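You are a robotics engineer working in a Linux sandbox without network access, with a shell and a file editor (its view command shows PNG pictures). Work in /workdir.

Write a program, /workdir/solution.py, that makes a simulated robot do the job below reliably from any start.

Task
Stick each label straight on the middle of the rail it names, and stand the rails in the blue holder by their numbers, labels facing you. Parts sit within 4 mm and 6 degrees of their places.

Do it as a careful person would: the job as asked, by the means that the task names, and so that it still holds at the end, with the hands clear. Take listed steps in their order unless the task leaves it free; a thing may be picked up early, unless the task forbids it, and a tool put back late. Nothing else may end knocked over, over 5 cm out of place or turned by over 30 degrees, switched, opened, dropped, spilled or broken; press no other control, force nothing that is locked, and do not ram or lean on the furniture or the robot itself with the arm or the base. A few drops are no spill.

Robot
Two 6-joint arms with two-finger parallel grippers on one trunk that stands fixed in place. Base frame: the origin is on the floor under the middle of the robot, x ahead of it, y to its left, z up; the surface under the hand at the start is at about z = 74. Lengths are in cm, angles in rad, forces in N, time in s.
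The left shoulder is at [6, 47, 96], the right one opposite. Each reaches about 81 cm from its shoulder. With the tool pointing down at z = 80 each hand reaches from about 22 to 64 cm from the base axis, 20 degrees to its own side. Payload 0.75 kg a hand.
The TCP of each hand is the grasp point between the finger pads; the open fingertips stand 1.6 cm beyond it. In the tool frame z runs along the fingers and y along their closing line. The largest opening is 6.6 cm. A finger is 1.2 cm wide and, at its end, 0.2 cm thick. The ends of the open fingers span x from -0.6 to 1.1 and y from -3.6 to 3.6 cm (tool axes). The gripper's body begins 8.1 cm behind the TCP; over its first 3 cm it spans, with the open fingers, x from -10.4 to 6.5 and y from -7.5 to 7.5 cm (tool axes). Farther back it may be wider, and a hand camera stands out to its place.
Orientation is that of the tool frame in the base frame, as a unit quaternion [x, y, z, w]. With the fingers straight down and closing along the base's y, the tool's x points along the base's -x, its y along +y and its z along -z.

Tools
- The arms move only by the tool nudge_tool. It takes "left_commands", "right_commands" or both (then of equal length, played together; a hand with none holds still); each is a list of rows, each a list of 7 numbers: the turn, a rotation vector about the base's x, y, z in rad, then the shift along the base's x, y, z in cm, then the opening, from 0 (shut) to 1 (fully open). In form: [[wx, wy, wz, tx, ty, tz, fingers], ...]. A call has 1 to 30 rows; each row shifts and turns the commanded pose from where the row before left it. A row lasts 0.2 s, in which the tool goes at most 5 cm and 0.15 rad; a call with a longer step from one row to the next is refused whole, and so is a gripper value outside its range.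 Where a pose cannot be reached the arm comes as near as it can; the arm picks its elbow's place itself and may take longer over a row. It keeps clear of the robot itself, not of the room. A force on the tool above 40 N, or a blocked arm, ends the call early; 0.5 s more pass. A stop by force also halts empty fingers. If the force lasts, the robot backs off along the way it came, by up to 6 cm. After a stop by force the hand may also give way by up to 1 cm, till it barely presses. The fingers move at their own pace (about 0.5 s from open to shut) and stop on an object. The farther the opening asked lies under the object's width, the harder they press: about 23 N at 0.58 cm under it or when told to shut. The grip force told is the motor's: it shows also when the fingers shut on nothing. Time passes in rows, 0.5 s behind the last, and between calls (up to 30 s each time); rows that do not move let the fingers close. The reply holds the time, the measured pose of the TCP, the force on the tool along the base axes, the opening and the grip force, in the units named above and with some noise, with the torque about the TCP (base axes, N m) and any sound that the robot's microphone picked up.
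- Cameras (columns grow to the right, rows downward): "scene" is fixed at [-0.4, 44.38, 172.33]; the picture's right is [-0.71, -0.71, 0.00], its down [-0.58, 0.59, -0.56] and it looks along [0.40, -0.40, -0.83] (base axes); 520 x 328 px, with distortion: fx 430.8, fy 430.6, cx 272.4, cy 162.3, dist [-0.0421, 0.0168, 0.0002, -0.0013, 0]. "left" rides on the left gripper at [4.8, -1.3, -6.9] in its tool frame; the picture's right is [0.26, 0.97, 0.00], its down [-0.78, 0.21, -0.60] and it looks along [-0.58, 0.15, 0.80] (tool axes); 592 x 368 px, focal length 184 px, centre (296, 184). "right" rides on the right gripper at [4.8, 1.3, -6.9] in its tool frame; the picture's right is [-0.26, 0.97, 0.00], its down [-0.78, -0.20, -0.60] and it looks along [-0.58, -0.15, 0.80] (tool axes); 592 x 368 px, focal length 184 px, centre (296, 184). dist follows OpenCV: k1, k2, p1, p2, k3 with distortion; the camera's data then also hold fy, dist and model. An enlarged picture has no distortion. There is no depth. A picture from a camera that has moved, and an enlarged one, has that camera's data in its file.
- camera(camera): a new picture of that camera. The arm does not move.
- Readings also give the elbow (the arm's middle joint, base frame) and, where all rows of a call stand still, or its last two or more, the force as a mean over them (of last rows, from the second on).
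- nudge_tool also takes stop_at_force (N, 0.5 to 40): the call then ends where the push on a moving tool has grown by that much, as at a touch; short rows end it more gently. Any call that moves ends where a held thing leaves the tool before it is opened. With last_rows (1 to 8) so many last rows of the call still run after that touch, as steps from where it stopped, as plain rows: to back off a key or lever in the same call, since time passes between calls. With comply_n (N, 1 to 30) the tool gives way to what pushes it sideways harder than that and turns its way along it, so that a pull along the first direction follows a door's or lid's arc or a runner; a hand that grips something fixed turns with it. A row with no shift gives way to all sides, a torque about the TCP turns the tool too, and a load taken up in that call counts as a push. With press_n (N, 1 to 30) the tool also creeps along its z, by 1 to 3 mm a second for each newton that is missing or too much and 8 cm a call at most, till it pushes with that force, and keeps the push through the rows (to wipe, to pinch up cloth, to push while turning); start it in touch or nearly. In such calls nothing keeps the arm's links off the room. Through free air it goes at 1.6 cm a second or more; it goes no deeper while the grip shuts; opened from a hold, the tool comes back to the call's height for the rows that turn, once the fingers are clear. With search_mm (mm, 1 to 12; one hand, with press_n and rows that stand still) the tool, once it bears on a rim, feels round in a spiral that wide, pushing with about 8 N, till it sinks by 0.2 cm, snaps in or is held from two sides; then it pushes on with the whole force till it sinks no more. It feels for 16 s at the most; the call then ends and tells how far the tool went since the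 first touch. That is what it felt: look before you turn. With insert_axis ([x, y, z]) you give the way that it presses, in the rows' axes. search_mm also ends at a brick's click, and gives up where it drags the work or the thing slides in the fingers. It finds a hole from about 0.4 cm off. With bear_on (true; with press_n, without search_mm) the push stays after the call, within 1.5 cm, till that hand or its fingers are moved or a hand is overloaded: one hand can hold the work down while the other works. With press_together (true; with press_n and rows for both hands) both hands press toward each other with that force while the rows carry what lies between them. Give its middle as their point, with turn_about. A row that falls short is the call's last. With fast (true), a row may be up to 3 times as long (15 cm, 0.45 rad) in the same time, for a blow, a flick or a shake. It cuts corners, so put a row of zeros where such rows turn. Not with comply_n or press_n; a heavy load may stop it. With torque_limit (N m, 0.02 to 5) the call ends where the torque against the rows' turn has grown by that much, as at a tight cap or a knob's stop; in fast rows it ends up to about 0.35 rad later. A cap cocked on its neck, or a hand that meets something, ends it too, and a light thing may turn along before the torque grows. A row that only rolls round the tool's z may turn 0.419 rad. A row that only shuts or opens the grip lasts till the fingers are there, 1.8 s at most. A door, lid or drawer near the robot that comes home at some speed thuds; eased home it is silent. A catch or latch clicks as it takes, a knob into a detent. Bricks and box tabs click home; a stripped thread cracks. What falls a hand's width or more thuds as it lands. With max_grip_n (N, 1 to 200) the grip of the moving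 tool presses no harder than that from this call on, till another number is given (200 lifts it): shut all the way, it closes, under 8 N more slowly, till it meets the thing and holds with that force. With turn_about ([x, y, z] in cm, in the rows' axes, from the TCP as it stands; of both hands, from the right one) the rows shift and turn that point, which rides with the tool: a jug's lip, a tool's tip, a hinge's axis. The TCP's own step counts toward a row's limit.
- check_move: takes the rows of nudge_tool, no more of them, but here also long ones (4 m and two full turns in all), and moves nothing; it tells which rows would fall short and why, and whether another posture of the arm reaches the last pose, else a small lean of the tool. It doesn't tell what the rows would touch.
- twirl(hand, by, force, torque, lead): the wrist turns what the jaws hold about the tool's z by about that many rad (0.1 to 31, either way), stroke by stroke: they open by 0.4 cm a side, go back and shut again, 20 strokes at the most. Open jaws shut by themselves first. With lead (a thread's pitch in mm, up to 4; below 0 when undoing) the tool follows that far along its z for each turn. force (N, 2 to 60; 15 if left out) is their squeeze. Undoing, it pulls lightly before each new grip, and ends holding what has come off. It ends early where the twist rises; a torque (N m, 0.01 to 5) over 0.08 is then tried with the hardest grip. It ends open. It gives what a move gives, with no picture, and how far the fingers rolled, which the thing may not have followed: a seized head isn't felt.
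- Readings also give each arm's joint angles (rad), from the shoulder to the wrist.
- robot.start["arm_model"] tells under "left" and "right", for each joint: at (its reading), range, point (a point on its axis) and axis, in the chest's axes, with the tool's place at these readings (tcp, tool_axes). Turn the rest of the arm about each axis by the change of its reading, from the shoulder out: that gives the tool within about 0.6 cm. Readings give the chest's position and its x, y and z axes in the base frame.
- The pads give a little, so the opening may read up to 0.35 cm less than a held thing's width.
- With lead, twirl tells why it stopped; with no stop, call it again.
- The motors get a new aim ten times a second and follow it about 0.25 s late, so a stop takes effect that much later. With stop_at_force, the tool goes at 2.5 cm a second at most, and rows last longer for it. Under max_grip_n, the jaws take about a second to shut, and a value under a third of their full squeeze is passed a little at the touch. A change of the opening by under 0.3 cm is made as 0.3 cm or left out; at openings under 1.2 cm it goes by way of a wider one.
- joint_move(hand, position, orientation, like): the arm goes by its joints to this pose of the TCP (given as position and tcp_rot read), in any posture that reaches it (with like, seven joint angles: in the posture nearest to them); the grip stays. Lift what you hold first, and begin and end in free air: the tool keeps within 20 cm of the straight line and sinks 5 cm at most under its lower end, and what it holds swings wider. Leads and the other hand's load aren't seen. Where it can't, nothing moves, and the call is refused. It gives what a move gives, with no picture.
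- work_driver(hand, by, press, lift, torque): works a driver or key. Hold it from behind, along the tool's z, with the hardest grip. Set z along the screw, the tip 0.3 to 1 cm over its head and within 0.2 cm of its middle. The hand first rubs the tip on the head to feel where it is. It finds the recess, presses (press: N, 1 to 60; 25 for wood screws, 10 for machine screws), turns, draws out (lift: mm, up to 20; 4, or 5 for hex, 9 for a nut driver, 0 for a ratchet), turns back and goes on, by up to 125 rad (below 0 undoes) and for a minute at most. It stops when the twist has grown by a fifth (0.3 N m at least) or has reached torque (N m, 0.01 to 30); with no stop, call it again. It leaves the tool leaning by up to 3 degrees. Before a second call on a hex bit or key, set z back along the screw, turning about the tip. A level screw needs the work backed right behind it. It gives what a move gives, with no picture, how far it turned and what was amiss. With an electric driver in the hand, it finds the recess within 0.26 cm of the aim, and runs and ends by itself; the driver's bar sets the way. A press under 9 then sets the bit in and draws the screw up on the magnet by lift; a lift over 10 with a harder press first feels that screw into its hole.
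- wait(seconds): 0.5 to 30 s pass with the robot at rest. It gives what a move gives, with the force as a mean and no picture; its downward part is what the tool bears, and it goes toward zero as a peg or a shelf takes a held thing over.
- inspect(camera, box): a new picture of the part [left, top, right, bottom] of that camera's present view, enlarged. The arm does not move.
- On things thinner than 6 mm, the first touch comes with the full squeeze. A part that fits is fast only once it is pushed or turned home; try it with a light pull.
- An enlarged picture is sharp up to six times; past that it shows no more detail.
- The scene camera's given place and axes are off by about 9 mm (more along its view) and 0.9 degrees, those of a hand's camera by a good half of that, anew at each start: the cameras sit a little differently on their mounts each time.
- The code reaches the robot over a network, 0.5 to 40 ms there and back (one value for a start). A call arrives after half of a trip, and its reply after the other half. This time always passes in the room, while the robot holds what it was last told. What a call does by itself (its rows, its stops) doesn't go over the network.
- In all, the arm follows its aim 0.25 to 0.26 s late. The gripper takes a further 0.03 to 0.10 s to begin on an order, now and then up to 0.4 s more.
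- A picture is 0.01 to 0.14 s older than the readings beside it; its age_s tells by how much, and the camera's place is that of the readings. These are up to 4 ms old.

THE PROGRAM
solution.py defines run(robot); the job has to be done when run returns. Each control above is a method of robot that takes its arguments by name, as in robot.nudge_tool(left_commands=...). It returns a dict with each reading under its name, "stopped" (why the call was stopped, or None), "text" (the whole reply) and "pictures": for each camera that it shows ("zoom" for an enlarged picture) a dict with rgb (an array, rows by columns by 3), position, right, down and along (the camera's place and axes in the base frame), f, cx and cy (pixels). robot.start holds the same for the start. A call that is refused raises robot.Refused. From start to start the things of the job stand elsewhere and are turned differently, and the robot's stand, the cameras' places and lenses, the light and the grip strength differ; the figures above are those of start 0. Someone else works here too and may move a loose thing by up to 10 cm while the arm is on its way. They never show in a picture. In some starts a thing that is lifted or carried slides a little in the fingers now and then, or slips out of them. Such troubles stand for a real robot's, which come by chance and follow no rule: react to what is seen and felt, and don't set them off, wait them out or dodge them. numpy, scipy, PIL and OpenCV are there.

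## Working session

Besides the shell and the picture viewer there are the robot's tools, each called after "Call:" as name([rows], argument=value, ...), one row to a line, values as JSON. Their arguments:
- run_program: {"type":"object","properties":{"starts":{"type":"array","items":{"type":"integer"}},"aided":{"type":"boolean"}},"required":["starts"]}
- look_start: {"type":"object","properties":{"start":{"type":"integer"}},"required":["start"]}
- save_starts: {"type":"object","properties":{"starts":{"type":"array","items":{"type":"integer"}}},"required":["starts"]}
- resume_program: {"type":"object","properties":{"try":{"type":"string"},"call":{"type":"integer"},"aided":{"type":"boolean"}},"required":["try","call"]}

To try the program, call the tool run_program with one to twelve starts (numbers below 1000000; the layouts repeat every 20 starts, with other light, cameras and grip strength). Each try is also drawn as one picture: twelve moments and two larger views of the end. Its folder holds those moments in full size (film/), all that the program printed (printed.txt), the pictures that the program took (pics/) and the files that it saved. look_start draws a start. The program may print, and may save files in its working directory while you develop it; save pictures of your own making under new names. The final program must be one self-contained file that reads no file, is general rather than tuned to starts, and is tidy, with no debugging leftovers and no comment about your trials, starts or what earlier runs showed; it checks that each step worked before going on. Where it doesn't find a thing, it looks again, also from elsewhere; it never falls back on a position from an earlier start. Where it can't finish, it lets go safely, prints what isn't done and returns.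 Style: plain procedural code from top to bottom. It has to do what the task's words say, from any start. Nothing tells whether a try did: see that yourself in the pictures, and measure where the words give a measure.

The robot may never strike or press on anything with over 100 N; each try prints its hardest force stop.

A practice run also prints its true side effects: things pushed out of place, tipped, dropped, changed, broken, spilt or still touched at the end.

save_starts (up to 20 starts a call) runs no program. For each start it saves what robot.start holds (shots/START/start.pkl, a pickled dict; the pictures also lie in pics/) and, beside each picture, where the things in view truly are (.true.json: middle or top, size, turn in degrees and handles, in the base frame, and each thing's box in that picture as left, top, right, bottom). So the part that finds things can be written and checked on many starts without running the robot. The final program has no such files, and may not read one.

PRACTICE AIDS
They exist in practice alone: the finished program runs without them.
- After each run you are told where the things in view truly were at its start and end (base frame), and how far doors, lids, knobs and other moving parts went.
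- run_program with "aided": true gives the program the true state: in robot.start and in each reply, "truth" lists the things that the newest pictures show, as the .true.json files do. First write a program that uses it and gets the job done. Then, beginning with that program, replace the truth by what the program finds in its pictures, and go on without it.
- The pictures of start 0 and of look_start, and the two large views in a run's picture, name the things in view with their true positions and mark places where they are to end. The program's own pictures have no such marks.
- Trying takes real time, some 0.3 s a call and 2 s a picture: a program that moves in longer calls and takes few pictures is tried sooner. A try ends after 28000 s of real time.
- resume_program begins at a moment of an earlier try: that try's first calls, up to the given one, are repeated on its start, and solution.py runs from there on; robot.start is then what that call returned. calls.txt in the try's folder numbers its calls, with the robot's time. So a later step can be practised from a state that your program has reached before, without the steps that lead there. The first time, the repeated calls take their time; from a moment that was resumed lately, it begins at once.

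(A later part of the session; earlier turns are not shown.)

```bash
cd /workdir && cat src/c_things.py src/d_room.py src/e_survey.py
```

```text
# ---------------------------------------------------------------- the things

RAIL_LENGTH = {"grey": 15.0, "oak": 18.0, "white": 21.0, "walnut": 24.0}
RAIL_WIDTH, RAIL_THICKNESS = 5.5, 1.8
LABEL_PITCH, OVERHANG, DISPENSER_HEIGHT = 6.0, 2.4, 7.55
POCKET_PITCH, HOLDER_HEIGHT, POCKET_FLOOR = 7.17, 4.8, 0.8
SWATCH = (-0.07, 1.75, 1.07, 2.78)
LABEL_MODEL = np.vstack([outline(rectangle(-2, 2, -3, 3), 1), outline(rectangle(*SWATCH), -1)])
ON_FACE = shift(z=RAIL_THICKNESS / 2)
PLATFORM = (shift(-15, 0, 80.5), np.array([33.0, 60.0, 3.0]))       # the robot's own


def place(name, x=None):
    """Frame of a thing on the table: x to its right, y along it or away from its front."""
    px, py, yaw, rise, pitch, roll = value(name, x)
    height = DISPENSER_HEIGHT if name == "dispenser" else 0 if name == "holder" else RAIL_THICKNESS / 2
    return shift(px, py, value("table", x)[0] + height + rise) @ about_z(yaw) @ about_x(pitch) @ about_y(roll)


def set_place(name, T, spread=(0.3, 0.3, 0.02), leaning=False):
    """Things lie flat, but for a rail that has fallen on something."""
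    lean = np.array([T[2, 3] - value("table")[0] - RAIL_THICKNESS / 2, *np.arcsin(0.999 * T[2, 1::-1]) * (1, -1)])
    add_unknown(name, [T[0, 3], T[1, 3], yaw_of(T[:2, 0]), *lean * leaning],
                [*spread, *np.multiply((0.4, 0.05, 0.05), leaning)])
    S["where"][name] = "table"


def leans(name):
    return S["where"].get(name) == "table" and value(name)[3:].any()


def label_slot(k):
    return shift((k - 1.5) * LABEL_PITCH)


def pocket(number, x=None):
    return place("holder", x) @ shift((number - 2.5) * POCKET_PITCH, 0, POCKET_FLOOR)


def standing(name, x=None):
    """Frame of a rail that stands in its pocket with the label to the front."""
    return pocket(S["number"][name], x) @ shift(z=RAIL_LENGTH[name] / 2) @ about_x(np.pi / 2)


def in_hand(x=None):
    """The held rail's frame in the tool's; it may have slid and turned between the pads."""
    pads = shift(*apply(S["grasp"], TIP - (0, 0, 0.7)))
    return inv(S["grasp"]) @ pads @ small_move(value("slip", x)) @ inv(pads)


def pose(name):
    where = S["where"][name]
    return place(name) if where == "table" else standing(name) if where == "holder" else tool_pose(where) @ in_hand()


def shape(name):
    """The boxes that make up a thing: middle and half sizes."""
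    if name == "holder":
        return [(shift(z=2.4), np.array([14.75, 2.0, 2.4])), (shift(z=0.4), np.array([17.2, 3.3, 0.4]))]
    if name == "dispenser":
        return [(shift(0, 4.15, -3.8), np.array([12.5, 4.75, 3.75]))]
    return [(np.eye(4), np.array([RAIL_WIDTH, RAIL_LENGTH[name], RAIL_THICKNESS]) / 2)]


def boxes(but=()):
    return [PLATFORM] + [(pose(name) @ B, half) for name in S["where"] if name not in but for B, half in shape(name)]


def corners(half):
    return np.array([(a, b, c) for a in (1, -1) for b in (1, -1) for c in (1, -1)]) * half


def blocked(eye, points, obstacles, grow):
    """Which points are hidden from the eye by one of the boxes."""
    hit = np.zeros(points.shape[:-1], bool)
    for B, half in obstacles:
        start = apply(inv(B), eye)
        way = apply(inv(B), points) - start + 1e-9
        near, far = (-np.sign(way) * (half + grow) - start) / way, (np.sign(way) * (half + grow) - start) / way
        hit |= np.maximum(near.max(-1), 0) < np.minimum(far.min(-1), 1)
    return hit


def model_of(name):
    """All the edges of a thing."""
    if name == "dispenser":
        parts = [outline(rectangle(-11.95, 11.95, -0.6, 8.38), 1, 0.4, (1, 2, 3))]
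        parts += [moved(LABEL_MODEL, T) for T in S["on liner"].values()]
    elif name == "holder":
        parts = [outline(rectangle(-14.73, 14.73, -2, 2, HOLDER_HEIGHT), 0, 0.5, (1, 2, 3)),
                 outline(rectangle(-17.2, 17.2, -3.3, 3.3, POCKET_FLOOR), 0, 0.8)]
        for k in range(4):
            middle = shift((k - 1.5) * POCKET_PITCH)
            parts += [moved(outline(rectangle(-3.11, 3.11, -1.21, 1.21, HOLDER_HEIGHT), -1, 0.35), middle),
                      moved(outline(rectangle(-1.53, 1.53, 1.12, 3.97, 2.0), 1), middle @ about_x(np.pi / 2))]
    else:
        ends = corners(shape(name)[0][1])
        parts = [edge(a, b, np.zeros(3), 0, int(norm(a - b) * (2.5 if a[1] != b[1] else 4)))[1:-1]
                 for a in ends for b in ends if (a != b).sum() == 1 and (a >= b).all()]
    return np.vstack(parts)


def with_label(name):
    """A thing's edges and those of its label, which tell its ends apart; on white only the swatch shows."""
    if name not in S["on rail"]:
        return model_of(name)
    label = outline(rectangle(*SWATCH), -1, 0.12) if name == "white" else LABEL_MODEL
    return np.vstack([model_of(name), moved(label, S["on rail"][name])])


def in_sight(view, name, T, model):
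    """The part of a thing's model that nothing hides when the thing is at T."""
    eye, points = camera_pose(view)[:3, 3], apply(T, model[:, :3])
    own = [(T @ B, half) for B, half in shape(name)]
    return model[~blocked(eye, points, own, -0.04) & ~blocked(eye, points, boxes([name]), 0.15)]


# ---------------------------------------------------------------- finding things by colour

# lightness, warmth and greenness (logarithms of colour ratios) less those of the table, and their spreads
COLOURS = {"table": ((-0.05, 0, 0), (0.4, 0.1, 0.03)), "walnut": ((-0.45, 0.25, -0.14), (0.25, 0.09, 0.04)),
           "white": ((0.62, 0, -0.095), (0.18, 0.12, 0.035)), "oak": ((0.06, 0.59, -0.055), (0.3, 0.12, 0.04)),
           "grey": ((-0.1, -0.045, -0.1), (0.22, 0.08, 0.03)), "holder": ((-0.3, -0.95, -0.17), (0.5, 0.22, 0.07))}
KINDS = list(COLOURS) + ["other", "unseen"]
CELL = 0.5
GRID = np.stack(np.meshgrid(np.arange(0, 90, CELL), np.arange(-90, 70, CELL)), -1)


def tones(light):
    r, g, b = np.moveaxis(np.log(light - 8), -1, 0)
    return np.stack([(r + g + b) / 3, r - b, g - (r + b) / 2], -1)


def kinds(view):
    """For each pixel, the index in KINDS of what it looks like."""
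    if "kinds" not in view:
        c = tones(cv2.GaussianBlur(view["light"], (0, 0), 1))
        green = (c[..., 2] > 0.055) & (np.abs(c[..., 1] - 0.1) < 0.3) & (view["hidden"] == 0)
        if green.mean() > 0.04:
            S["table tones"][view["hand"]] = np.median(c[green], axis=0)
        c = c - S["table tones"][view["hand"]]
        unlike = [norm((c - mean) / spread, axis=2) for mean, spread in COLOURS.values()]
        view["kinds"] = np.argmin(unlike + [np.full(green.shape, 2.7)], axis=0).astype(np.uint8)
        view["kinds"][view["hidden"] > 0] = KINDS.index("unseen")
    return view["kinds"]


def kinds_at(view, points):
    """The kinds that are seen at points given in the camera's axes."""
    uv = pixels(view, points).astype(np.float32)
    uv[points[..., 2] < 1] = -9
    return cv2.remap(kinds(view), uv[..., 0], uv[..., 1], cv2.INTER_NEAREST, borderValue=KINDS.index("unseen"))


def from_above(view, height, but):
    """The picture's kinds laid on a level plane over the table."""
    points = np.dstack([GRID, np.full(GRID.shape[:2], value("table")[0] + height)])
    C = camera_pose(view)
    plan = kinds_at(view, apply(inv(C), points))
    slanting = norm(points - C[:3, 3], axis=2) > 2.2 * (C[2, 3] - points[0, 0, 2])
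    plan[slanting | blocked(C[:3, 3], points, boxes(but), 0)] = KINDS.index("unseen")
    return plan


def spot(view, name):
    """Where in the picture a patch of the thing's colour and size lies; None if nowhere."""
    if name == "holder":
        kind, height, inner, outer = "holder", 3.0, (14.5, 1.8), (19.0, 5.0)
    elif name == "dispenser":
        kind, height, inner, outer = "white", DISPENSER_HEIGHT, (11.6, 4.2), (12.6, 5.1)
    else:
        half = shape(name)[0][1][:2]
        kind, height, inner, outer = name, RAIL_THICKNESS, half - 0.3, half + 0.7
    plan = from_above(view, height, [name])
    alike = (plan == KINDS.index(kind)).astype(np.float32)
    inside = 2 * alike - (plan != KINDS.index("unseen"))
    around = np.float32([{"table": 1, "oak": 0, "walnut": 0, "unseen": 0, kind: -2}.get(k, -1) for k in KINDS])[plan]
    if alike.sum() * CELL ** 2 < 1.5 * inner[0] * inner[1]:
        return None
    steps = np.arange(-44, 45) * CELL
    square, best = np.stack(np.meshgrid(steps, steps), -1), (1.0, None)
    for yaw in rad(np.arange(-180, 0, 4)):
        local = square @ about_z(yaw)[:2, :2]
        off = np.abs(local)
        body, ring = (off < inner).all(2), (off < np.add(outer, 1.5)).all(2) & (off > outer).any(2)
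        if name == "dispenser":
            ring &= local[..., 1] > -inner[1]       # the labels stand out there
        elif name in S["on rail"]:
            body &= (off > (2.3, 3.3)).any(2)
        filled, framed = cv2.filter2D(inside, -1, body / body.sum()), cv2.filter2D(around, -1, ring / ring.sum())
        score = (filled + framed) * (filled > 0.55) * (framed > 0.25)
        if score.max() > best[0]:
            best = score.max(), shift(*GRID.reshape(-1, 2)[score.argmax()], value("table")[0] + height / 2) @ about_z(yaw)
    if best[1] is None:
        return None
    return best[1] @ (shift(y=-3.7) if name == "dispenser" else np.eye(4))


def looks_like(view, name, T):
    """Whether the ends of a thing at T, in the camera's axes, would lie on pixels of its colour."""
    if name == "holder":
        kind, points = name, [(x, y, HOLDER_HEIGHT) for x in (11, 12, 13, 14) for y in (-1.6, 1.6)]
    elif name == "dispenser":
        kind, points = "white", [(x, y, 0) for x in (8, 9, 10, 11) for y in (4, 5, 6, 7.5)]
    else:
        kind, points = name, [(x, RAIL_LENGTH[name] / 2 - y, 0.9) for x in (-2, 0, 2) for y in (0.6, 1.4, 2.2, 3.5)]
    points = apply(T, np.r_[points, np.multiply(points, (1, -1, 1) if name in RAIL_LENGTH else (-1, 1, 1))])
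    C = camera_pose(view)
    seen = kinds_at(view, points[None])[0][~blocked(C[:3, 3], apply(C, points), boxes([name]), 0.3)]
    return (seen == KINDS.index(kind)).sum() >= 0.75 * (seen != KINDS.index("unseen")).sum()


def refine(view, name, fits=None):
    """Measure a thing near its known place; given a list, only put the fit in there."""
    def accept(fit):
        alike = looks_like(view, name, fit["pose"]) or (
            fits is None and fit["share"] > 0.85 and np.diag(fit["noise"])[:2].max() < 0.2 ** 2)
        if alike and fits is not None:
            fits.append(fit)
        return alike and fits is None

    hand, way = view["hand"], camera_pose(view)[:3, 3] - place(name)[:3, 3]
    model = in_sight(view, name, place(name), model_of(name) if fits is None else with_label(name))
    return norm(way) < np.clip(way[2] / 0.45, 25, 58) and measure(
        view, model, lambda x: inv(camera_pose(view, x)) @ place(name, x),
        [hand, hand + " camera", name, "table"], view["hidden"], least=(60, 0.62), accept=accept)


def look_alikes(view, name, T):
    """The poses at which a thing looks much as it does lying at T."""
    if name not in RAIL_LENGTH:
        return [T @ shift(k * (POCKET_PITCH if name == "holder" else LABEL_PITCH)) for k in (0, -1, 1)]
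    ray = camera_pose(view)[:3, 3] - T[:3, 3]
    return [shift(*ray / ray[2] * RAIL_LENGTH[name] / 2 * abs(np.sin(tilt))) @ T @ about_z(yaw) @ about_x(tilt)
            for yaw in ((0, np.pi) if name in S["on rail"] else (0,))
            for tilt in rad((0, 5, -5, 12, -12, 19, -19, 27, -27) if name in S["fallen"] else (0,))]


def discover(view, name):
    """Look for a thing anywhere in the picture; if it isn't where it was, forget its old place."""
    guess, hand, fits = spot(view, name), view["hand"], []
    if guess is None:
        return False
    known = S["where"].get(name) == "table" and name not in S["lost"]
    if known and name in RAIL_LENGTH and guess[:2, 0] @ place(name)[:2, 0] < 0:
        guess = guess @ about_z(np.pi)
    before = S["x"].copy(), S["P"].copy(), dict(S["index"]), dict(S["where"])
    for T in look_alikes(view, name, guess):
        set_place(name, T, (0.7, 0.7, 0.04), leaning=T[2, 2] < 0.999)
        refine(view, name, fits)
    S["x"], S["P"], S["index"], S["where"] = before
    fit = max(fits, key=lambda f: f["count"], default=None)
    if fit is None or fit["share"] < 0.7:
        return False
    finding = (lambda x: inv(camera_pose(view, x)) @ place(name, x), [hand, hand + " camera", name, "table"],
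               fit["pose"], fit["noise"])
    if known and learn(*finding):
        return True
    T = camera_pose(view) @ fit["pose"]
    set_place(name, T, (5, 5, 0.3), leaning=name in S["fallen"] and T[2, 3] > guess[2, 3] + 0.35)
    learn(*finding)
    return True


def is_standing(view, name):
    """Whether a rail is seen in its pocket, where it may lean a little."""
    foot = shift(y=-RAIL_LENGTH[name] / 2)
    model = moved(in_sight(view, name, standing(name), model_of(name)), inv(foot))
    eye = apply(inv(standing(name)), camera_pose(view)[:3, 3])
    if len(model) < 60 or norm(eye) > 35 or eye[2] < 0.2 * norm(eye):
        return False
    expected = inv(camera_pose(view)) @ standing(name) @ foot
    fit = search_edges(view, model, expected, np.diag(np.square((0.25, 0.2, 0.25, 0.03, 0.02, 0.015))), view["hidden"])
    off = difference(expected, fit["pose"])
    good = fit["count"] > 60 and fit["share"] > 0.82 and norm(off[:3]) < 1.2 and norm(off[3:]) < 0.17
    note(view, model, fit, ["standing"], good); say("standing", off.round(2), fit["count"], round(fit["share"], 2))  # DEV
    return good


def find(view, name):
    return (S["where"].get(name) == "table" and refine(view, name)) or discover(view, name)


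def begin(robot):
    S.clear()
    S.update({"robot": robot, "reading": robot.start, "x": np.zeros(0), "P": np.zeros((0, 0)),
              "on liner": {k: label_slot(k) for k in range(4)}, "label in hand": None, "working": None,
              "to clutter": np.where(GRID[..., 0] < 50, 50 - GRID[..., 0], 0)})
    S.update({key: set() for key in ("lost", "fallen", "true")})
    S.update({key: {} for key in ("index", "grip", "lag", "lead", "mount", "where", "on rail", "missed", "table tones")})
    add_unknown("table", [74.0], [0.15])
    for hand in HANDS:
        S["grip"][hand], S["lag"][hand], S["lead"][hand] = 1.0, FRICTION_LAG.copy(), np.zeros(6)
        S["mount"][hand] = inv(forward(hand, joints(hand))) @ camera_frame(robot.start["pictures"][hand])
        S["table tones"][hand] = np.array([4.7, 0.1, 0.1])
        add_unknown(hand, np.zeros(8), [0.008, 0.012, 0.012, 0.03, 0.025, 0.05, 0.004, 0.006])
        add_unknown(hand + " camera", np.zeros(6), [0.3, 0.3, 0.7, 0.008, 0.008, 0.008])


# ---------------------------------------------------------------- keeping clear

# balls (x, y, z, radius) that fill a shut finger, the hand and a label held by its end
FINGER_BALLS = np.array([(0.05, 0.1, 1.4, 0.2), (0.7, 0.1, 1.4, 0.2), (-0.2, 0.3, 0.5, 0.3), (0.8, 0.35, 0.5, 0.35),
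                         (-0.4, 0.5, -0.6, 0.45), (0.8, 0.6, -0.6, 0.55), (-0.7, 0.8, -2, 0.7), (0.9, 1, -2, 0.9),
                         (-1, 1.3, -4, 1.2), (1.5, 1.4, -4, 1.4), (-1.3, 1.6, -6.3, 1.6), (1.3, 1.6, -6.3, 1.6)])
< truncated lines 308-341 >
...or room_around."""
    frames, halves = zip(*boxes(but))
    return inv(np.array(frames)), np.array(halves)


def room_around(balls, obstacles):
    """How near the balls come to each of the boxes, and to the unknown things."""
    frames, halves = obstacles
    points = balls[:, :3]
    out = np.abs(points @ frames[:, :3, :3].transpose(0, 2, 1) + frames[:, None, :3, 3]) - halves[:, None]
    to_boxes = norm(np.maximum(out, 0), axis=2) + np.minimum(out.max(2), 0)
    to_clutter = np.maximum(on_map("to clutter", points), points[:, 2] - CLUTTER_TOP)
    return (np.vstack([to_boxes, to_clutter]) - balls[:, 3]).min(1)


def clearance(hand, q, obstacles, opening, load=None):
    """How near the arm, and the balls that it carries, come to each obstacle, to the arm itself and to the
    table, which the fingers' ends may touch."""
    q = q + joint_errors(hand, q)
    T, shoulder = forward(hand, q), SHOULDER[hand]
    finger = FINGER_BALLS + (0, opening / 2, 0, 0)
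    tool = np.vstack([finger, finger * (1, -1, 1, 1), HAND_BALLS] + ([] if load is None else [load]))
    tool[:, :3] = apply(T, tool[:, :3])
    elbow = apply(shift(*shoulder) @ about_z(q[0]) @ about_y(q[1] + ELBOW_BEND), (0, 0, UPPER_ARM))
    forearm = np.c_[np.linspace(elbow, apply(T, (0, 0, -HAND)), 6), np.full(6, 3.6)]
    trunk = np.vstack([np.c_[np.linspace(shoulder, elbow, 7)[:6], [4.5, 4, 3.5, 3, 3, 3]], (*shoulder[:2], 87, 7)])
    to_self = norm(tool[:, None, :3] - trunk[:, :3], axis=2) - tool[:, 3:] - trunk[:, 3]
    body = tool[2 * len(finger):2 * len(finger) + len(HAND_BALLS)]
    lowest = min((body[:, 2] - body[:, 3]).min(), (tool[:, 2] - tool[:, 3]).min() + 1)
    return np.r_[room_around(np.vstack([tool, forearm]), obstacles), to_self.min(), lowest - value("table")[0]]


def reach(hand, T):
    """Joint readings for a pose at which the arm works well; None if there are none."""
    q = joints_for(hand, T)
    return q if q is not None and (q > EASY_RANGE[0]).all() and (q < EASY_RANGE[1]).all() else None


def passable(hand, poses, obstacles, opening, least, load=None, step=2.5):
    """Whether the arm can go straight through the poses with more than the least clearance."""
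    if any(reach(hand, T) is None for T in poses):
        return False
    path = line(hand, [poses[0], *poses], step)
    return bool(path) and all(q[4] > WRIST_BEND and clearance(hand, q, obstacles, opening, load).min() > least
                              for q in path)


def held_by(hand):
    return [name for name, where in S["where"].items() if where == hand]


def route(hand, goal, margin):
    """A joint path to a pose that keeps clear of everything, rising over things where needed."""
    held = held_by(hand)
    load = rail_balls(held[0], in_hand()) if held else LABEL_BALLS if S["label in hand"] and hand == "right" else None
    obstacles, opening = room(held), max(gap(hand), S["grip"][hand] * FULL_GAP)
    start, end = joints(hand), joints_for(hand, goal)
    if end is None:
        return None
    ends = [(forward(hand, q), clearance(hand, q, obstacles, opening, load)) for q in (start, end)]

    def clear(path):
        for q in path:
            T = forward(hand, q)
            needed = np.minimum(*[near - 0.3 + 0.1 * norm(T[:3, 3] - E[:3, 3]) for E, near in ends]).clip(max=margin)
            if q[4] < min(WRIST_BEND, start[4] - 0.05) or (clearance(hand, q, obstacles, opening, load) < needed).any():
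                return False
        return True

    def by_joints(*stops):
        return [q for a, b in zip(stops, stops[1:])
                for q in np.linspace(a, b, int(np.abs((b - a) * (50, 50, 40, 20, 25, 12)).max() / 2.5) + 2)[1:]]

    here = tool_pose(hand)
    rises = sorted(((a, b) for a in (0, 4, 8, 14, 20) for b in (0, 4, 8, 14, 20)), key=sum)
    for a, b in rises if held else ():
        path = line(hand, [here, shift(z=a) @ here, shift(z=b) @ goal, goal], 2.5)
        if path and clear(path):
            return path
    for a, b in rises:
        up, down = line(hand, [here, shift(z=a) @ here]), line(hand, [shift(z=b) @ goal] * 2 + [goal])
        if up and down and clear(path := up + by_joints(up[-1], down[0]) + down):
            return path
    chance = np.random.default_rng(0)
    for _ in range(300):
        stops = [q + chance.normal((0, -0.3, -0.1, 0, 0.2, 0), (0.2, 0.2, 0.2, 0.3, 0.3, 0.3)) for q in (start, end)]
        stops = np.clip(stops, JOINT_RANGE[0] + 0.1, JOINT_RANGE[1] - 0.1)
        if clear(stops) and clear(path := by_joints(start, *stops, end)):
            return path
    return None


def travel(hand, goal, within=0.4, margin=2.0):
    path = route(hand, goal, margin)
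    if path is None:
        raise Trouble(f"the {hand} arm finds no free way")
    if not follow(hand, path, 2.6 if held_by(hand) else 4.5):
        raise Trouble(f"the {hand} arm was stopped on its way")
    settle(hand, path[-1], within)


# ---------------------------------------------------------------- looking round

# TCP (y toward the arm's own side), heading toward the middle, pitch and roll in degrees
LOOKOUTS = [((32, 15, 106), 20, 92, 0), ((36, 10, 104), 0, 92, -90), ((38, 33, 104), 0, 88, -90),
            ((40, 25, 104), 15, 75, 0), ((32, 47, 106), 0, 92, 0)]
MORE_LOOKOUTS = [((40, 55, 104), 0, 80, -90), ((34, 8, 100), 60, 85, 0), ((34, 25, 100), 0, 108, 0),
                 ((42, 40, 105), 10, 68, 0), ((42, 10, 104), 25, 72, 0), ((34, 30, 100), 30, 95, 90)]
FINGER_BOX = (148, 92, 444, 276)
THINGS = ("holder", "dispenser", *RAIL_LENGTH)
PRINT = np.array([(x, y, 0) for y in np.arange(1.0, 2.9, 0.1) for x in np.arange(-1.85, 1.9, 0.1)])
NUMERALS = {1: [[(0.15, 0.72), (0.52, 0.92), (0.52, 0.08)], [(0.12, 0.08), (0.92, 0.08)]],
            2: [[(0.14, 0.72), (0.27, 0.9), (0.7, 0.9), (0.84, 0.7), (0.66, 0.48), (0.14, 0.08), (0.9, 0.08)]],
            3: [[(0.14, 0.75), (0.3, 0.92), (0.7, 0.92), (0.83, 0.72), (0.6, 0.53), (0.38, 0.53), (0.7, 0.5),
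                 (0.86, 0.28), (0.7, 0.08), (0.28, 0.08), (0.1, 0.25)]],
            4: [[(0.7, 0.02), (0.7, 0.93), (0.1, 0.29), (0.98, 0.29)]]}


def lookout(hand, where, heading, pitch, roll):
    side = 1 if hand == "left" else -1
    return shift(where[0], side * where[1], where[2]) @ pointing(-side * rad(heading), rad(pitch), -side * rad(roll))


def park(hand):
    travel(hand, lookout(hand, *LOOKOUTS[-1]), 1.5)


def take_turn(hand):
    """The arms work one at a time: the other one waits over its own side."""
    if S["working"] not in (hand, None):
        park(S["working"])
    S["working"] = hand


def survey():
    """Find everything, and learn on the way how the arms and cameras really sit."""
    for hand in HANDS:
        park(hand)
    views = []
    for lookouts in (LOOKOUTS, MORE_LOOKOUTS):
        for hand in ("right", "left"):
            for k, stand in enumerate(lookouts):
                if lookouts is MORE_LOOKOUTS and len(S["where"]) == len(THINGS):
                    break
                take_turn(hand)
                travel(hand, lookout(hand, *stand), 1.5)
                if k < 4:
                    set_grip(hand, (3.5, FULL_GAP)[k % 2])
                    measure_fingers(look(hand, FINGER_BOX))
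                    set_grip(hand, FULL_GAP)
                views.append(look(hand))
                views[-1]["shows"] = [name for name in THINGS if discover(views[-1], name)]
    missing = [name for name in THINGS if name not in S["where"]]
    if "holder" in missing or "dispenser" in missing:
        raise Trouble("can't find the " + " or the ".join(missing))
    for view, name in product(views, list(S["where"])):       # by now, parts of things can be told apart too
        if name not in view["shows"]:
            refine(view, name)
    map_table(views)


def viewpoints(hand, point, distance):
    """Free poses from which the camera looks down at a point, the best first."""
    radial, obstacles = yaw_of(point - SHOULDER[hand]), room()
    load = LABEL_BALLS if S["label in hand"] and hand == "right" else None
    for pitch in (95, 80, 65):
        for heading, roll in ((0, 0), (0, 90), (0, -90), (45, 0), (-45, 0), (45, 90), (-45, -90)):
            T = shift(*point) @ pointing(radial + rad(heading), rad(pitch), rad(roll)) @ shift(z=-distance)
            if passable(hand, [T], obstacles, FULL_GAP, 3, load):
                yield T


def search(name, hands):
    """Look for a thing that isn't where it was: from over its last place, then from all the lookouts."""
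    last = place(name)[:3, 3] if name in S["index"] else np.array([35.0, 0, 75])
    stands = [(hand, T) for hand in hands for T in list(viewpoints(hand, last, 24))[:2]]
    stands += [(hand, lookout(hand, *stand)) for hand in hands for stand in LOOKOUTS + MORE_LOOKOUTS]
    for hand, T in stands:
        take_turn(hand)
        travel(hand, T, 1.5)
        view = look(hand)
        if discover(view, name):
            for other in [other for other, where in S["where"].items() if where == "table" and other != name]:
                find(view, other)
            return
        if name in S["on rail"] and is_standing(view, name):
            S["where"][name] = "holder"
            return
    raise DeadEnd(f"can't find the {name}")


def sight(view, name):
    """Measure a thing afresh, which may have shifted a little; True if the picture fixes its place well."""
    hand, i = view["hand"], S["index"][name]
    S["P"][i, i] += np.diag(np.square((0.5, 0.5, 0.04, *np.multiply((0.2, 0.02, 0.02), leans(name)))))
    if not find(view, name):
        return False
    _, H = sensitivity(lambda x: inv(camera_pose(view, x)) @ place(name, x), [hand, hand + " camera", name], S["x"])
    return np.diag(H @ S["P"] @ H.T)[:2].max() < 0.15 ** 2


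def best_match(cost):
    """The one-to-one pairing of rows with columns that costs least."""
    return min(permutations(range(len(cost))), key=lambda p: sum(row[k] for row, k in zip(cost, p)))


def label_patch(view, T, area):
    """The tones in a part of the label that lies at T."""
    x, y = np.meshgrid(np.linspace(*area[:2], 24), np.linspace(*area[2:], 32))
    return tones(sample(view["light"], pixels(view, apply(inv(camera_pose(view)) @ T, np.dstack([x, y, 0 * x])))))


def shades(view, points):
    """The lightness at points given in the camera's axes, and which of them are in sight."""
    uv = pixels(view, points)
    return sample(np.log(view["light"].mean(2)), uv), sample(view["hidden"], uv, 1) == 0


def copy_print(view, T):
    """The print on the upper part of the label that lies at T."""
    spread = np.diag(np.square((0.2, 0.2, 0.02, 0.005, 0.005, 0.01)))
    seen = fit_edges(view, LABEL_MODEL, inv(camera_pose(view)) @ T, spread, (3, 2, 2), view["hidden"])["pose"]
    return shades(view, apply(seen, [PRINT]))[0][0]


def match_print(view, name, T, tilts=(0,)):
    """Find the upper end of a label that lies near T, and may rise behind that end.  Returns its
    x, y, turn and tilt from there, or None if it isn't seen."""
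    end, across, back = inv(camera_pose(view)) @ T @ shift(y=3), PRINT[:, 0], PRINT[:, 1] - 3
    guesses = np.array(list(product(np.arange(-1, 1.1, 0.2), np.arange(-1.6, 1.7, 0.2), (-0.08, 0, 0.08), tilts)))
    steps = np.array(list(product((0, -1, 1), repeat=4))) * (0.1, 0.1, 0.04, 0.08 * (len(tilts) > 1))
    for k in range(14):
        x, y, yaw, tilt = guesses.T[..., None]
        c, s, along = np.cos(yaw), np.sin(yaw), back * np.cos(tilt)
        got, seen = shades(view, apply(end, np.dstack([x + c * across - s * along, y + s * across + c * along,
                                                       -back * np.sin(tilt)])))
        share = seen.mean(1, keepdims=True) + 1e-6
        a, b = ((v - (v * seen).mean(1, keepdims=True) / share) * seen for v in (got, S["print"][name]))
        likeness = (a * b).sum(1) / np.maximum(norm(a, axis=1), 0.25 * norm(b, axis=1) + 1e-6) / (norm(b, axis=1) + 1e-6)
        likeness *= np.minimum(share[:, 0] / 0.35, 1)
        best = guesses[likeness.argmax()]
        guesses = np.maximum(best + steps * 0.8 ** k, (-9, -9, -9, 0))
    say("match", name, best[:2].round(2), np.degrees(best[2:]).round(1), likeness.max().round(2))  # DEV
    return best if likeness.max() > 0.75 else None


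def read_labels(views):
    """Which rail each label names, by its swatch, and which number it bears."""
    numerals = []
    for strokes in NUMERALS.values():
        canvas = np.zeros((32, 24), np.uint8)
        cv2.polylines(canvas, [np.int32(np.multiply(s, (24, 32))) for s in strokes], False, 255, 4)
        numerals.append(cv2.GaussianBlur(np.float32(canvas), (0, 0), 1.5).ravel())
    colour_cost, number_cost, prints = np.zeros((4, 4)), np.zeros((4, 4)), []
    for k in range(4):
        T = place("dispenser") @ label_slot(k)
        clear = [view for view in views if (kinds_at(view, apply(
            inv(camera_pose(view)) @ T, [rectangle(-2, 2, 1, 3)])) != KINDS.index("unseen")).all()]
        if not clear:
            return False
        prints.append(np.mean([copy_print(view, T) for view in clear], axis=0))
        for view in clear:
            paper = np.median(label_patch(view, T, (-1.9, -1.7, -2.5, 2.5)), axis=(0, 1))
            swatch = np.median(label_patch(view, T, (0.3, 1.4, 1.4, 2.4)), axis=(0, 1)) - paper
            colour_cost[k] += [norm((swatch + COLOURS["white"][0] - COLOURS[name][0]) * (1, 2, 2))
                               for name in RAIL_LENGTH]
            ink = -label_patch(view, T, (-1.62, -0.3, 1.1, 2.78))[..., 0].ravel()
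            number_cost[k] -= np.corrcoef(ink, numerals)[0, 1:]
    names = [list(RAIL_LENGTH)[k] for k in best_match(colour_cost)]
    S["on liner"], S["print"] = {name: label_slot(k) for k, name in enumerate(names)}, dict(zip(names, prints))
    S["number"] = {name: k + 1 for name, k in zip(names, best_match(number_cost))}
    say(colour_cost.round(1).tolist(), number_cost.round(1).tolist(), S["number"])  # DEV
    return True


def study_labels():
    """Look closely at the labels from several sides, which also trues up the right arm."""
    take_turn("right")
    views = []
    for heading, pitch, roll, distance in ((0, 95, 0, 14), (35, 70, 0, 14), (-35, 75, 90, 14), (10, 75, 90, 9),
                                           (-35, 75, 0, 14), (0, 85, 0, 20), (0, 85, -90, 18), (0, 70, 0, 20)):
        T = place("dispenser") @ pointing(rad(90 + heading), rad(pitch), rad(roll)) @ shift(-2, 0, -distance)
        if passable("right", [T], room(), FULL_GAP, 2):
            travel("right", T, 1.0)
            before, view = place("dispenser"), look("right")
            if not find(view, "dispenser"):
                search("dispenser", ["right"])
            views = views + [view] if norm(difference(before, place("dispenser"))[:2]) < 1.5 else []
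            if len(views) >= 3 and read_labels(views):
                return
    if not read_labels(views):
        raise Trouble("can't read the labels")
```

```bash
cd /workdir && sed -n 1,45p src/d_room.py; cat src/f_plan.py src/g_rails.py
```

```text
# ---------------------------------------------------------------- keeping clear

# balls (x, y, z, radius) that fill a shut finger, the hand and a label held by its end
FINGER_BALLS = np.array([(0.05, 0.1, 1.4, 0.2), (0.7, 0.1, 1.4, 0.2), (-0.2, 0.3, 0.5, 0.3), (0.8, 0.35, 0.5, 0.35),
                         (-0.4, 0.5, -0.6, 0.45), (0.8, 0.6, -0.6, 0.55), (-0.7, 0.8, -2, 0.7), (0.9, 1, -2, 0.9),
                         (-1, 1.3, -4, 1.2), (1.5, 1.4, -4, 1.4), (-1.3, 1.6, -6.3, 1.6), (1.3, 1.6, -6.3, 1.6)])
HAND_BALLS = np.array([(x, y, -9.4, 1.7) for x in (-1, 1.2) for y in (-6.2, -3.7, -1.2, 1.2, 3.7, 6.2)]
                      + [(5.4, -1.3, -7.7, 1.6), (5.4, 1.3, -7.7, 1.6), (-8.6, 0, -11.9, 2.9), (-4.8, 0, -13, 2.4),
                         (0, 0, -12.5, 3.2), (0, 0, -16, 3.6), (0, 0, -20, 3.8)])
LABEL_BALLS = np.array([(x, 0, z, 0.6) for x in (-1.2, 0.4, 2) for z in (2.6, 4.4, 6.2)])
CLUTTER_TOP = 101.0
WRIST_BEND = 0.25       # the wrist is kept this far from straight, where the robot can't steer it
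EASY_RANGE = np.array([[-2.97, -1.73, 0.6, -2.97, WRIST_BEND, -2.97], [2.97, 1.15, 2.86, 2.97, 2.14, 2.97]])


def map_table(views):
    """From several pictures: how far each cell is from the table's rim, and from unknown things on it."""
    plans = np.array([from_above(view, 0, ()) for view in views])
    green = cv2.morphologyEx(np.uint8((plans == KINDS.index("table")).any(0)), cv2.MORPH_OPEN, np.ones((5, 5)))
    _, parts, sizes, _ = cv2.connectedComponentsWithStats(green)
    top = np.zeros_like(green)
    cv2.fillConvexPoly(top, cv2.convexHull(cv2.findNonZero(np.uint8(parts == 1 + sizes[1:, 4].argmax()))), 1)
    clutter = top * (1 - green) * (plans != KINDS.index("unseen")).any(0)
    clutter = cv2.morphologyEx(clutter, cv2.MORPH_OPEN, np.ones((9, 9)))
    S["to rim"], S["to clutter"] = (cv2.distanceTransform(m, cv2.DIST_L2, 5) * CELL for m in (top, 1 - clutter))


def on_map(name, points):
    cells = np.clip(np.rint((points[:, :2] - GRID[0, 0]) / CELL).astype(int), 0, np.array(GRID.shape[1::-1]) - 1)
    return S[name][cells[:, 1], cells[:, 0]]


def rail_balls(name, T):
    end = RAIL_LENGTH[name] / 2 - 0.7
    middles = apply(T, [(x, y, 0) for x in (-2.05, 0, 2.05) for y in np.linspace(-end, end, int(end) + 2)])
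    return np.c_[middles, np.full(len(middles), 0.9)]


def room(but=()):
    """The boxes to keep clear of, stacked for room_around."""
    frames, halves = zip(*boxes(but))
    return inv(np.array(frames)), np.array(halves)



# ---------------------------------------------------------------- planning

UP = shift(z=5)
ENOUGH = 0.5        # the least clearance of a planned move that the cameras guide
TIPPING = range(0, 91, 10)      # degrees by which a rail is raised
CLEAR_OF_TABLE = 7              # at this one it hangs free, still leaning back so that it can't fall on its label

# Moves with a label.  Each row: opening, pitch in degrees, and the y and z of the fingertip on its glue side.
OVER_RAIL = [(0, 60, -4, 9), (0, 50, 0.3, 5.4), (0, 50, 0.1, 4)]
PEELING_UP = (0, 50, -0.7, 3.4)
LAID_HEIGHT = 1.3
PINNING = [(0, 68, -1.86, 1.4), (0, 85, -1.4, 1.6), (1.25, 85, -2.02, 1.55), (2.0, 95, -1.7, 1.55),
           (3.2, 102, -1.65, 1.5), (3.2, 110, -1.63, 1.64), (3.2, 110, -1.78, 1.24)]


def laying(z):
    """The row that keeps the held label's far edge at its place while the fingertips sink to z."""
    return 0, 50, 0.022 * z ** 3 - 2.1, z


def pinning(deeper):
    """The rows that curl a laid label's end up and open the fingers over it, till the front one touches.
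    The deeper the label is held, the farther the fingers draw back as they turn, so as not to push it."""
    return [(opening, pitch, y - 0.9 * max(deeper - 0.2, 0) * (np.cos(rad(50)) - np.cos(rad(pitch))), z)
            for opening, pitch, y, z in PINNING]


def at_label(T, opening, pitch, y, z):
    """The tool at a label whose frame is T, with the fingers closing across the paper."""
    return T @ shift(0, y, z) @ pointing(np.pi / 2, rad(pitch), np.pi / 2) @ shift(*((0, opening / 2, 0) - TIP))


def in_steps(rows):
    """The move from the first row through the others, in steps so small that the arm keeps to it."""
    steps = []
    for a, b in zip(rows, rows[1:]):
        count = int(max(np.abs(np.subtract(b, a)) / (0.41, 6.1, 0.31, 0.31))) + 1
        steps += [(0.4 * round(opening / 0.4), *rest) for opening, *rest in np.linspace(a, b, count + 1)[1:]]
    return steps


def picking(pitch, bolder=0):
    """The way down behind a label's free end, under it and up till the end lies on the pad, and the way off
    the liner.  The finger meets the end while it rises: pushed lengthwise, the label would slide."""
    c, s = np.cos(rad(pitch)), np.sin(rad(pitch))
    deep = min(0.5 / (c / s + 0.2), 6.4 * c - 0.51)
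    wide, y = max(0.4 * np.ceil((deep + 0.5) / c / 0.4), 3.2), deep * c / s - 3.2 + bolder
    way_in = [(-3.5, 4.5), (-3.5, -deep), (y, -deep), (bolder - 2.66, 0.2), (bolder - 2.25, 0.7), (-1.7, 1.1)]
    return ([(wide, pitch, *point) for point in way_in] + [(1.2, pitch, -1.75, 1.05)],
            [(0, pitch, *point) for point in ((-0.85, 2.6), (-0.5, 3.5), (0.3, 5), (0, 9))])


def plan_pick(name):
    """The pitch at which the rail's label can be taken; None if there is none."""
    T, obstacles, short = place("dispenser") @ S["on liner"][name], room(), {}
    for least, pitch in product((0.1, -0.7, -1.5), (65, 60, 70, 55, 75, 50, 45, 80)):
        way_in, peeling = ([at_label(T, *row) for row in part] for part in picking(pitch))
        if (pitch not in short and passable("right", way_in[:-1], obstacles, picking(pitch)[0][0][0], least)
                and passable("right", way_in[-2:] + peeling, obstacles, 0, least)):
            short[pitch] = shortfall("right", [shift(x=-0.3) @ G for G in way_in])
            if short[pitch] == 0:
                break
    say("short", short)  # DEV
    return min(short, key=short.get, default=None)


def can_label(name, T):
    poses = [at_label(T @ ON_FACE, *row) for row in (OVER_RAIL[1], laying(LAID_HEIGHT), PINNING[1], PINNING[-1])]
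    return passable("right", poses, room([name]), 2.0, ENOUGH, step=4)


def grasp_pose(along, pitch):
    """The tool in a rail's frame, across its width and leaning toward its lower end."""
    return shift(0, along, 0.45 * abs(np.cos(rad(pitch))) - 0.55) @ pointing(-np.pi / 2, rad(pitch)) @ shift(*-TIP)


def tipped(name, T, twist, drag, angle, fallen=False):
    """A rail that is tipped up from T over its lower end, while it turns by twist and is lifted; or where it
    would come to lie if it fell from there.  With drag, that end trails along the table toward the hand."""
    hinge = shift(0, -RAIL_LENGTH[name] / 2, -RAIL_THICKNESS / 2)
    foot = (T @ hinge @ shift(y=drag * RAIL_LENGTH[name] * (1 - np.cos(rad(angle))))
            @ about_z(twist * (angle / 90) ** (1 + drag)))
    if fallen:
        return foot @ inv(hinge)
    return shift(z=0.25 * min(angle / 20, 1) + max(angle - 50, 0) / 10) @ foot @ about_x(rad(angle)) @ inv(hinge)


def raising(name, T, twist, drag):
    return [tipped(name, T, twist, drag, angle) for angle in TIPPING]


def space_round(name, T, obstacles):
    """The room that a rail lying at T has beside and above it, and to the table's rim."""
    balls = np.vstack([rail_balls(name, T), rail_balls(name, UP @ T)])
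    return min(room_around(balls, obstacles).min(), on_map("to rim", balls).min() - 1)


def over_pocket(name, height):
    """An upright rail with its lower end this high over the holder's top."""
    return shift(z=HOLDER_HEIGHT - POCKET_FLOOR + height) @ standing(name)


def way_to_holder(name, upright):
    """From upright on the table to over the pocket, coming in from the front."""
    over = over_pocket(name, 2.0)
    return [shift(z=over[2, 3] - upright[2, 3]) @ upright, over @ shift(z=4), over]


def end_grasps(name):
    """The hands and grasps with which the rail can be put in its pocket."""
    found, obstacles = [], room([name])
    for hand, pitch in product(("right", "left"), (65, 55, 75, 85)):
        G = grasp_pose(RAIL_LENGTH[name] / 2 - 2.6, pitch)
        seated = standing(name) @ G
        if passable(hand, [over_pocket(name, 2.0) @ G, seated, seated @ shift(z=-4)], obstacles, 6.2, 0.1):
            found.append((hand, G))
    return found


def plan_standing(name, T, grasps, space):
    """Hand, grasp, twist and drag that take a rail lying at T to its pocket; None if there are none.
    As it leaves the table it leans over a place with so much space round it."""
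    obstacles, total = room([name]), wrap(value("holder")[2] - yaw_of(T[:2, 0]))
    for hand, G in grasps:
        if not passable(hand, [UP @ T @ G, T @ G], obstacles, FULL_GAP, ENOUGH):
            continue
        load = rail_balls(name, inv(G))
        for drag, twist in product((0, 0.5, 1), (total, total / 2, 0)):
            if space_round(name, tipped(name, T, twist, drag, TIPPING[CLEAR_OF_TABLE], fallen=True), obstacles) < space:
                continue
            poses = raising(name, T, twist, drag)
            if passable(hand, [R @ G for R in poses + way_to_holder(name, poses[-1])], obstacles, RAIL_WIDTH, 0.4, load, 4):
                return hand, G, twist, drag
    return None


CARRY_GRASPS = [about_z(half_turn) @ grasp_pose(along, pitch)
                for along, pitch in sorted(product((0, 2.5, -2.5, 4, -4), (90, 75, 105, 60, 120)),
                                           key=lambda g: g[0] ** 2 + abs(g[1] - 90) / 3) for half_turn in (0, np.pi)]


def lifting(name, T, hand, G, obstacles, least):
    """Poses in which a hand lifts a rail from T, drawing it out first if need be; None if it can't."""
    if not passable(hand, [UP @ T @ G, T @ G], obstacles, FULL_GAP, least, step=5):
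        return None
    least = min(0.2, room_around(rail_balls(name, T), obstacles).min() - 0.15)
    for out in (0, 2.5, -2.5, 5, -5, 10, -10):
        poses = [UP @ T] if out == 0 else [T @ shift(z=0.6), T @ shift(0, out, 0.6), UP @ T @ shift(y=out)]
        if passable(hand, [R @ G for R in [T] + poses], obstacles, RAIL_WIDTH, least, rail_balls(name, inv(G))):
            return poses
    return None


def ways_to_lift(name, T):
    """All the hands and grasps that lift a rail from T, the roomy ones first."""
    obstacles, found = room([name]), {}
    for least, k, hand in product((0.85, 0.2), range(len(CARRY_GRASPS)), HANDS):
        if (hand, k) not in found and not (hand == "right" and S["label in hand"]):
            if poses := lifting(name, T, hand, CARRY_GRASPS[k], obstacles, least):
                found[hand, k] = poses
    return [(hand, CARRY_GRASPS[k], poses) for (hand, k), poses in found.items()]


def free_places(name):
    """Places on the table with room round the rail, the roomy ones before the holder first."""
    obstacles, found, handy = room([name]), [], place("holder") @ shift(y=-15)
    for x, y, yaw in product(range(22, 60, 2), range(-54, 40, 3), rad(range(0, 180, 15))):
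        T = shift(x, y, value("table")[0] + RAIL_THICKNESS / 2) @ about_z(yaw)
        space = space_round(name, T, obstacles)
        if space > 1.2:
            found.append((norm(T[:2, 3] - handy[:2, 3]) / 7 - min(space, 3.5), T))
    return [T @ about_z(half_turn) for _, T in sorted(found, key=lambda f: f[0]) for half_turn in (0, np.pi)]


def directions(name, T):
    """The frames that a rail at T may be given: a bare rail has no top end yet."""
    return [T] if name in S["on rail"] else [T, T @ about_z(np.pi)]


def plan_carry(name, suits, tries=None):
    """Hand, grasp, lift and goal of the next carry that brings a rail to a place that suits, of which
    only so many are tried; None if there is none."""
    obstacles, places, goals = room([name]), free_places(name), []
    ways = ways_to_lift(name, place(name))
    nudge = shift(0.6, 0.6) @ about_z(0.05)

    def way_to(goal, ways):
        return next(((hand, G, poses, T) for hand, G, poses in ways for T in directions(name, goal)
                     if passable(hand, [UP @ T @ G, T @ G], obstacles, FULL_GAP, 0.85, step=5)), None)

    for T in places[:tries] if ways else ():
        if all(suits(T @ N) for N in (np.eye(4), nudge, inv(nudge))):
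            goals.append(T)
            if plan := way_to(T, ways):
                return plan
            if len(goals) == 25:
                break
    halfway = (plan for T in places if (plan := way_to(T, ways)))
    for plan in islice(halfway, 0, 600 if goals else 0, 7):
        onward = ways_to_lift(name, plan[3])
        if any(way_to(goal, onward) for goal in goals):
            return plan
    return None


# ---------------------------------------------------------------- handling the rails

def check_place(hand, name, planned):
    """Measure a thing that the hand is about to work on; it has to be where the plan has it."""
    here = tool_pose(hand)
    seen = sight(look(hand), name)
    if not seen:
        slide(hand, shift(z=3) @ here, within=None)
        search(name, [hand] + [other for other in HANDS if other != hand])
    off = difference(planned, place(name))
    say("check", name, off[[0, 1, 5]].round(2), seen)  # DEV
    if S["where"][name] != "table" or norm(off[:2]) > 1.5 or norm(off[3:]) > 0.12:
        raise Trouble(f"the {name} is not where it was")
    if not seen:
        take_turn(hand)
        travel(hand, here, 0.15)


def grips(hand, name):
    """Whether the rail is between the fingers; if not, it has to be looked for."""
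    if abs(gap(hand) - RAIL_WIDTH) < 0.35:
        return True
    if S["where"][name] == hand:
        set_place(name, pose(name))
        S["fallen"].add(name)
    S["lost"].add(name)
    return False


def check_grip(hand, name):
    if not grips(hand, name):
        raise Trouble(f"the {name} rail is not in the fingers")


def mask_held(view, name):
    cover(view, view["hidden"], apply(inv(mount(view["hand"])) @ in_hand(), corners(shape(name)[0][1])), 2)
    return view


def sight_held(hand, name, box=None):
    """Measure how the rail lies in the hand; returns the picture, or None if it doesn't show that."""
    for part in (box, None):
        check_grip(hand, name)
        view = look(hand, part)
        for scale, share in ((1, 0.86), (4, 0.75), (1, 0.6)):
            add_unknown("slip", value("slip") * (0, 1, 1, 1, 0, 0),
                        (0.05, 0.25 * scale, 0.15 * scale, 0.04 * scale, 0.01, 0.01))
            if measure(view, in_sight(view, name, pose(name), model_of(name)),
                       lambda x: inv(mount(hand, x)) @ in_hand(x), ["slip", hand + " camera"], view["hidden"],
                       least=(40, share)):
                say("slip", value("slip").round(2))  # DEV
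                return view
        say("held rail not measured")  # DEV
        set_grip(hand, 0)
    check_grip(hand, name)
    return None


def check_held(hand, name, box=None):
    view = sight_held(hand, name, box)
    if view is None:
        raise Trouble(f"can't see how the {name} rail lies in the hand")
    return view


def haul(hand, name, poses):
    """Take the held rail through poses."""
    if not slide(hand, *[T @ inv(in_hand()) for T in poses], step=2.0, within=None):
        raise Trouble(f"the {hand} arm was stopped with the {name} rail")


def take(hand, name, G):
    """Grip a lying rail across its width."""
    planned = place(name)
    take_turn(hand)
    set_grip(hand, FULL_GAP)
    travel(hand, UP @ planned @ G)
    check_place(hand, name, planned)
    slide(hand, shift(z=2.4) @ place(name) @ G, within=0.15)
    check_place(hand, name, place(name))
    if not creep(hand, place(name) @ G):
        raise Trouble(f"the fingers met something at the {name} rail")
    set_grip(hand, 0)
    show("shut", hand)  # DEV
    check_grip(hand, name)
    S["where"][name], S["grasp"], S["way"] = hand, G, [place(name)]
    add_unknown("slip", np.zeros(6), np.zeros(6))


def put_down(hand, name, T):
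    """Lay the held rail at T, from over it, and let go."""
    sight_held(hand, name)
    slide(hand, shift(z=1.2) @ T @ inv(in_hand()), within=0.25)
    slide(hand, shift(z=0.05) @ T @ inv(in_hand()), step=1.0, within=None)
    check_grip(hand, name)
    set_place(name, pose(name))
    set_grip(hand, FULL_GAP)
    S["fallen"].discard(name)
    slide(hand, UP @ tool_pose(hand), within=None)
    check_place(hand, name, place(name))


def put_back(hand, name):
    """Take a held rail back the way it came and let go of it."""
    check_grip(hand, name)
    nearest = 1 + np.argmin([norm(difference(pose(name), T) * (1, 1, 1, 15, 15, 15)) for T in S["way"][1:]])
    travel(hand, S["way"][nearest] @ inv(in_hand()))
    haul(hand, name, S["way"][nearest:0:-1])
    put_down(hand, name, S["way"][0])


def carry(name, hand, G, lift, goal):
    planned = place(name)
    take(hand, name, G)
    S["way"] += [place(name) @ inv(planned) @ T for T in lift]
    haul(hand, name, S["way"][1:])
    check_held(hand, name)
    travel(hand, UP @ goal @ G)
    put_down(hand, name, goal)


def sight_over_holder(hand, name):
    """Measure the held rail and the holder; False if the holder doesn't show."""
    view = check_held(hand, name, FINGER_BOX)
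    seen = refine(mask_held(view, name), "holder") or refine(mask_held(look(hand), name), "holder")
    say("end", apply(inv(over_pocket(name, 0) @ shift(y=-RAIL_LENGTH[name] / 2)) @ pose(name), (0, -RAIL_LENGTH[name] / 2, 0)).round(2), S["reading"][hand + "_ft_force"])  # DEV
    return seen


def insert(hand, name):
    """Line the rail up over its pocket and lower it; where it catches on the rim, lift it and try
    again a little aside."""
    for x, z in ((0, 0), (0, 0), (0, 1), (0, -1), (1, 0), (-1, 0), (1, 1), (-1, -1), (1, -1), (-1, 1)):
        aside, seen = shift(0.45 * x, 0, 0.4 * z), False
        for height in (1.2, 0.7):
            slide(hand, over_pocket(name, height) @ aside @ inv(in_hand()), step=1.0, within=0.12 * height)
            seen |= sight_over_holder(hand, name)
        if not seen:
            S["lost"].add("holder")
            raise Trouble(f"the holder is not under the {name} rail")
        for height in (0.45, 0.2, -0.05):
            slide(hand, over_pocket(name, height) @ aside @ inv(in_hand()), within=None)
        for depth in (0.9, 2.4, HOLDER_HEIGHT - POCKET_FLOOR):
            slide(hand, over_pocket(name, -depth) @ aside @ inv(in_hand()), step=1.0, within=None)
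            sight_over_holder(hand, name)
            if over_pocket(name, 0)[2, 3] - pose(name)[2, 3] < 0.7 * depth - 0.15:
                break
        else:
            return
    raise Trouble(f"the {name} rail won't go into its pocket")


def stand(name, hand, G, twist, drag):
    """Take a rail by its top end, raise it and lower it into its pocket."""
    take(hand, name, G)
    poses = raising(name, place(name), twist, drag)
    S["way"] = poses + way_to_holder(name, poses[-1])
    haul(hand, name, S["way"][1:CLEAR_OF_TABLE + 1])
    check_held(hand, name, FINGER_BOX)
    haul(hand, name, S["way"][CLEAR_OF_TABLE + 1:])
    sight_over_holder(hand, name)
    insert(hand, name)
    set_grip(hand, 6.3)
    S["where"][name] = "holder"
    slide(hand, tool_pose(hand) @ shift(z=-4), within=None)
    if not is_standing(look(hand), name):
        S["lost"].add(name)
        raise Trouble(f"the {name} rail doesn't stand in its pocket")
```

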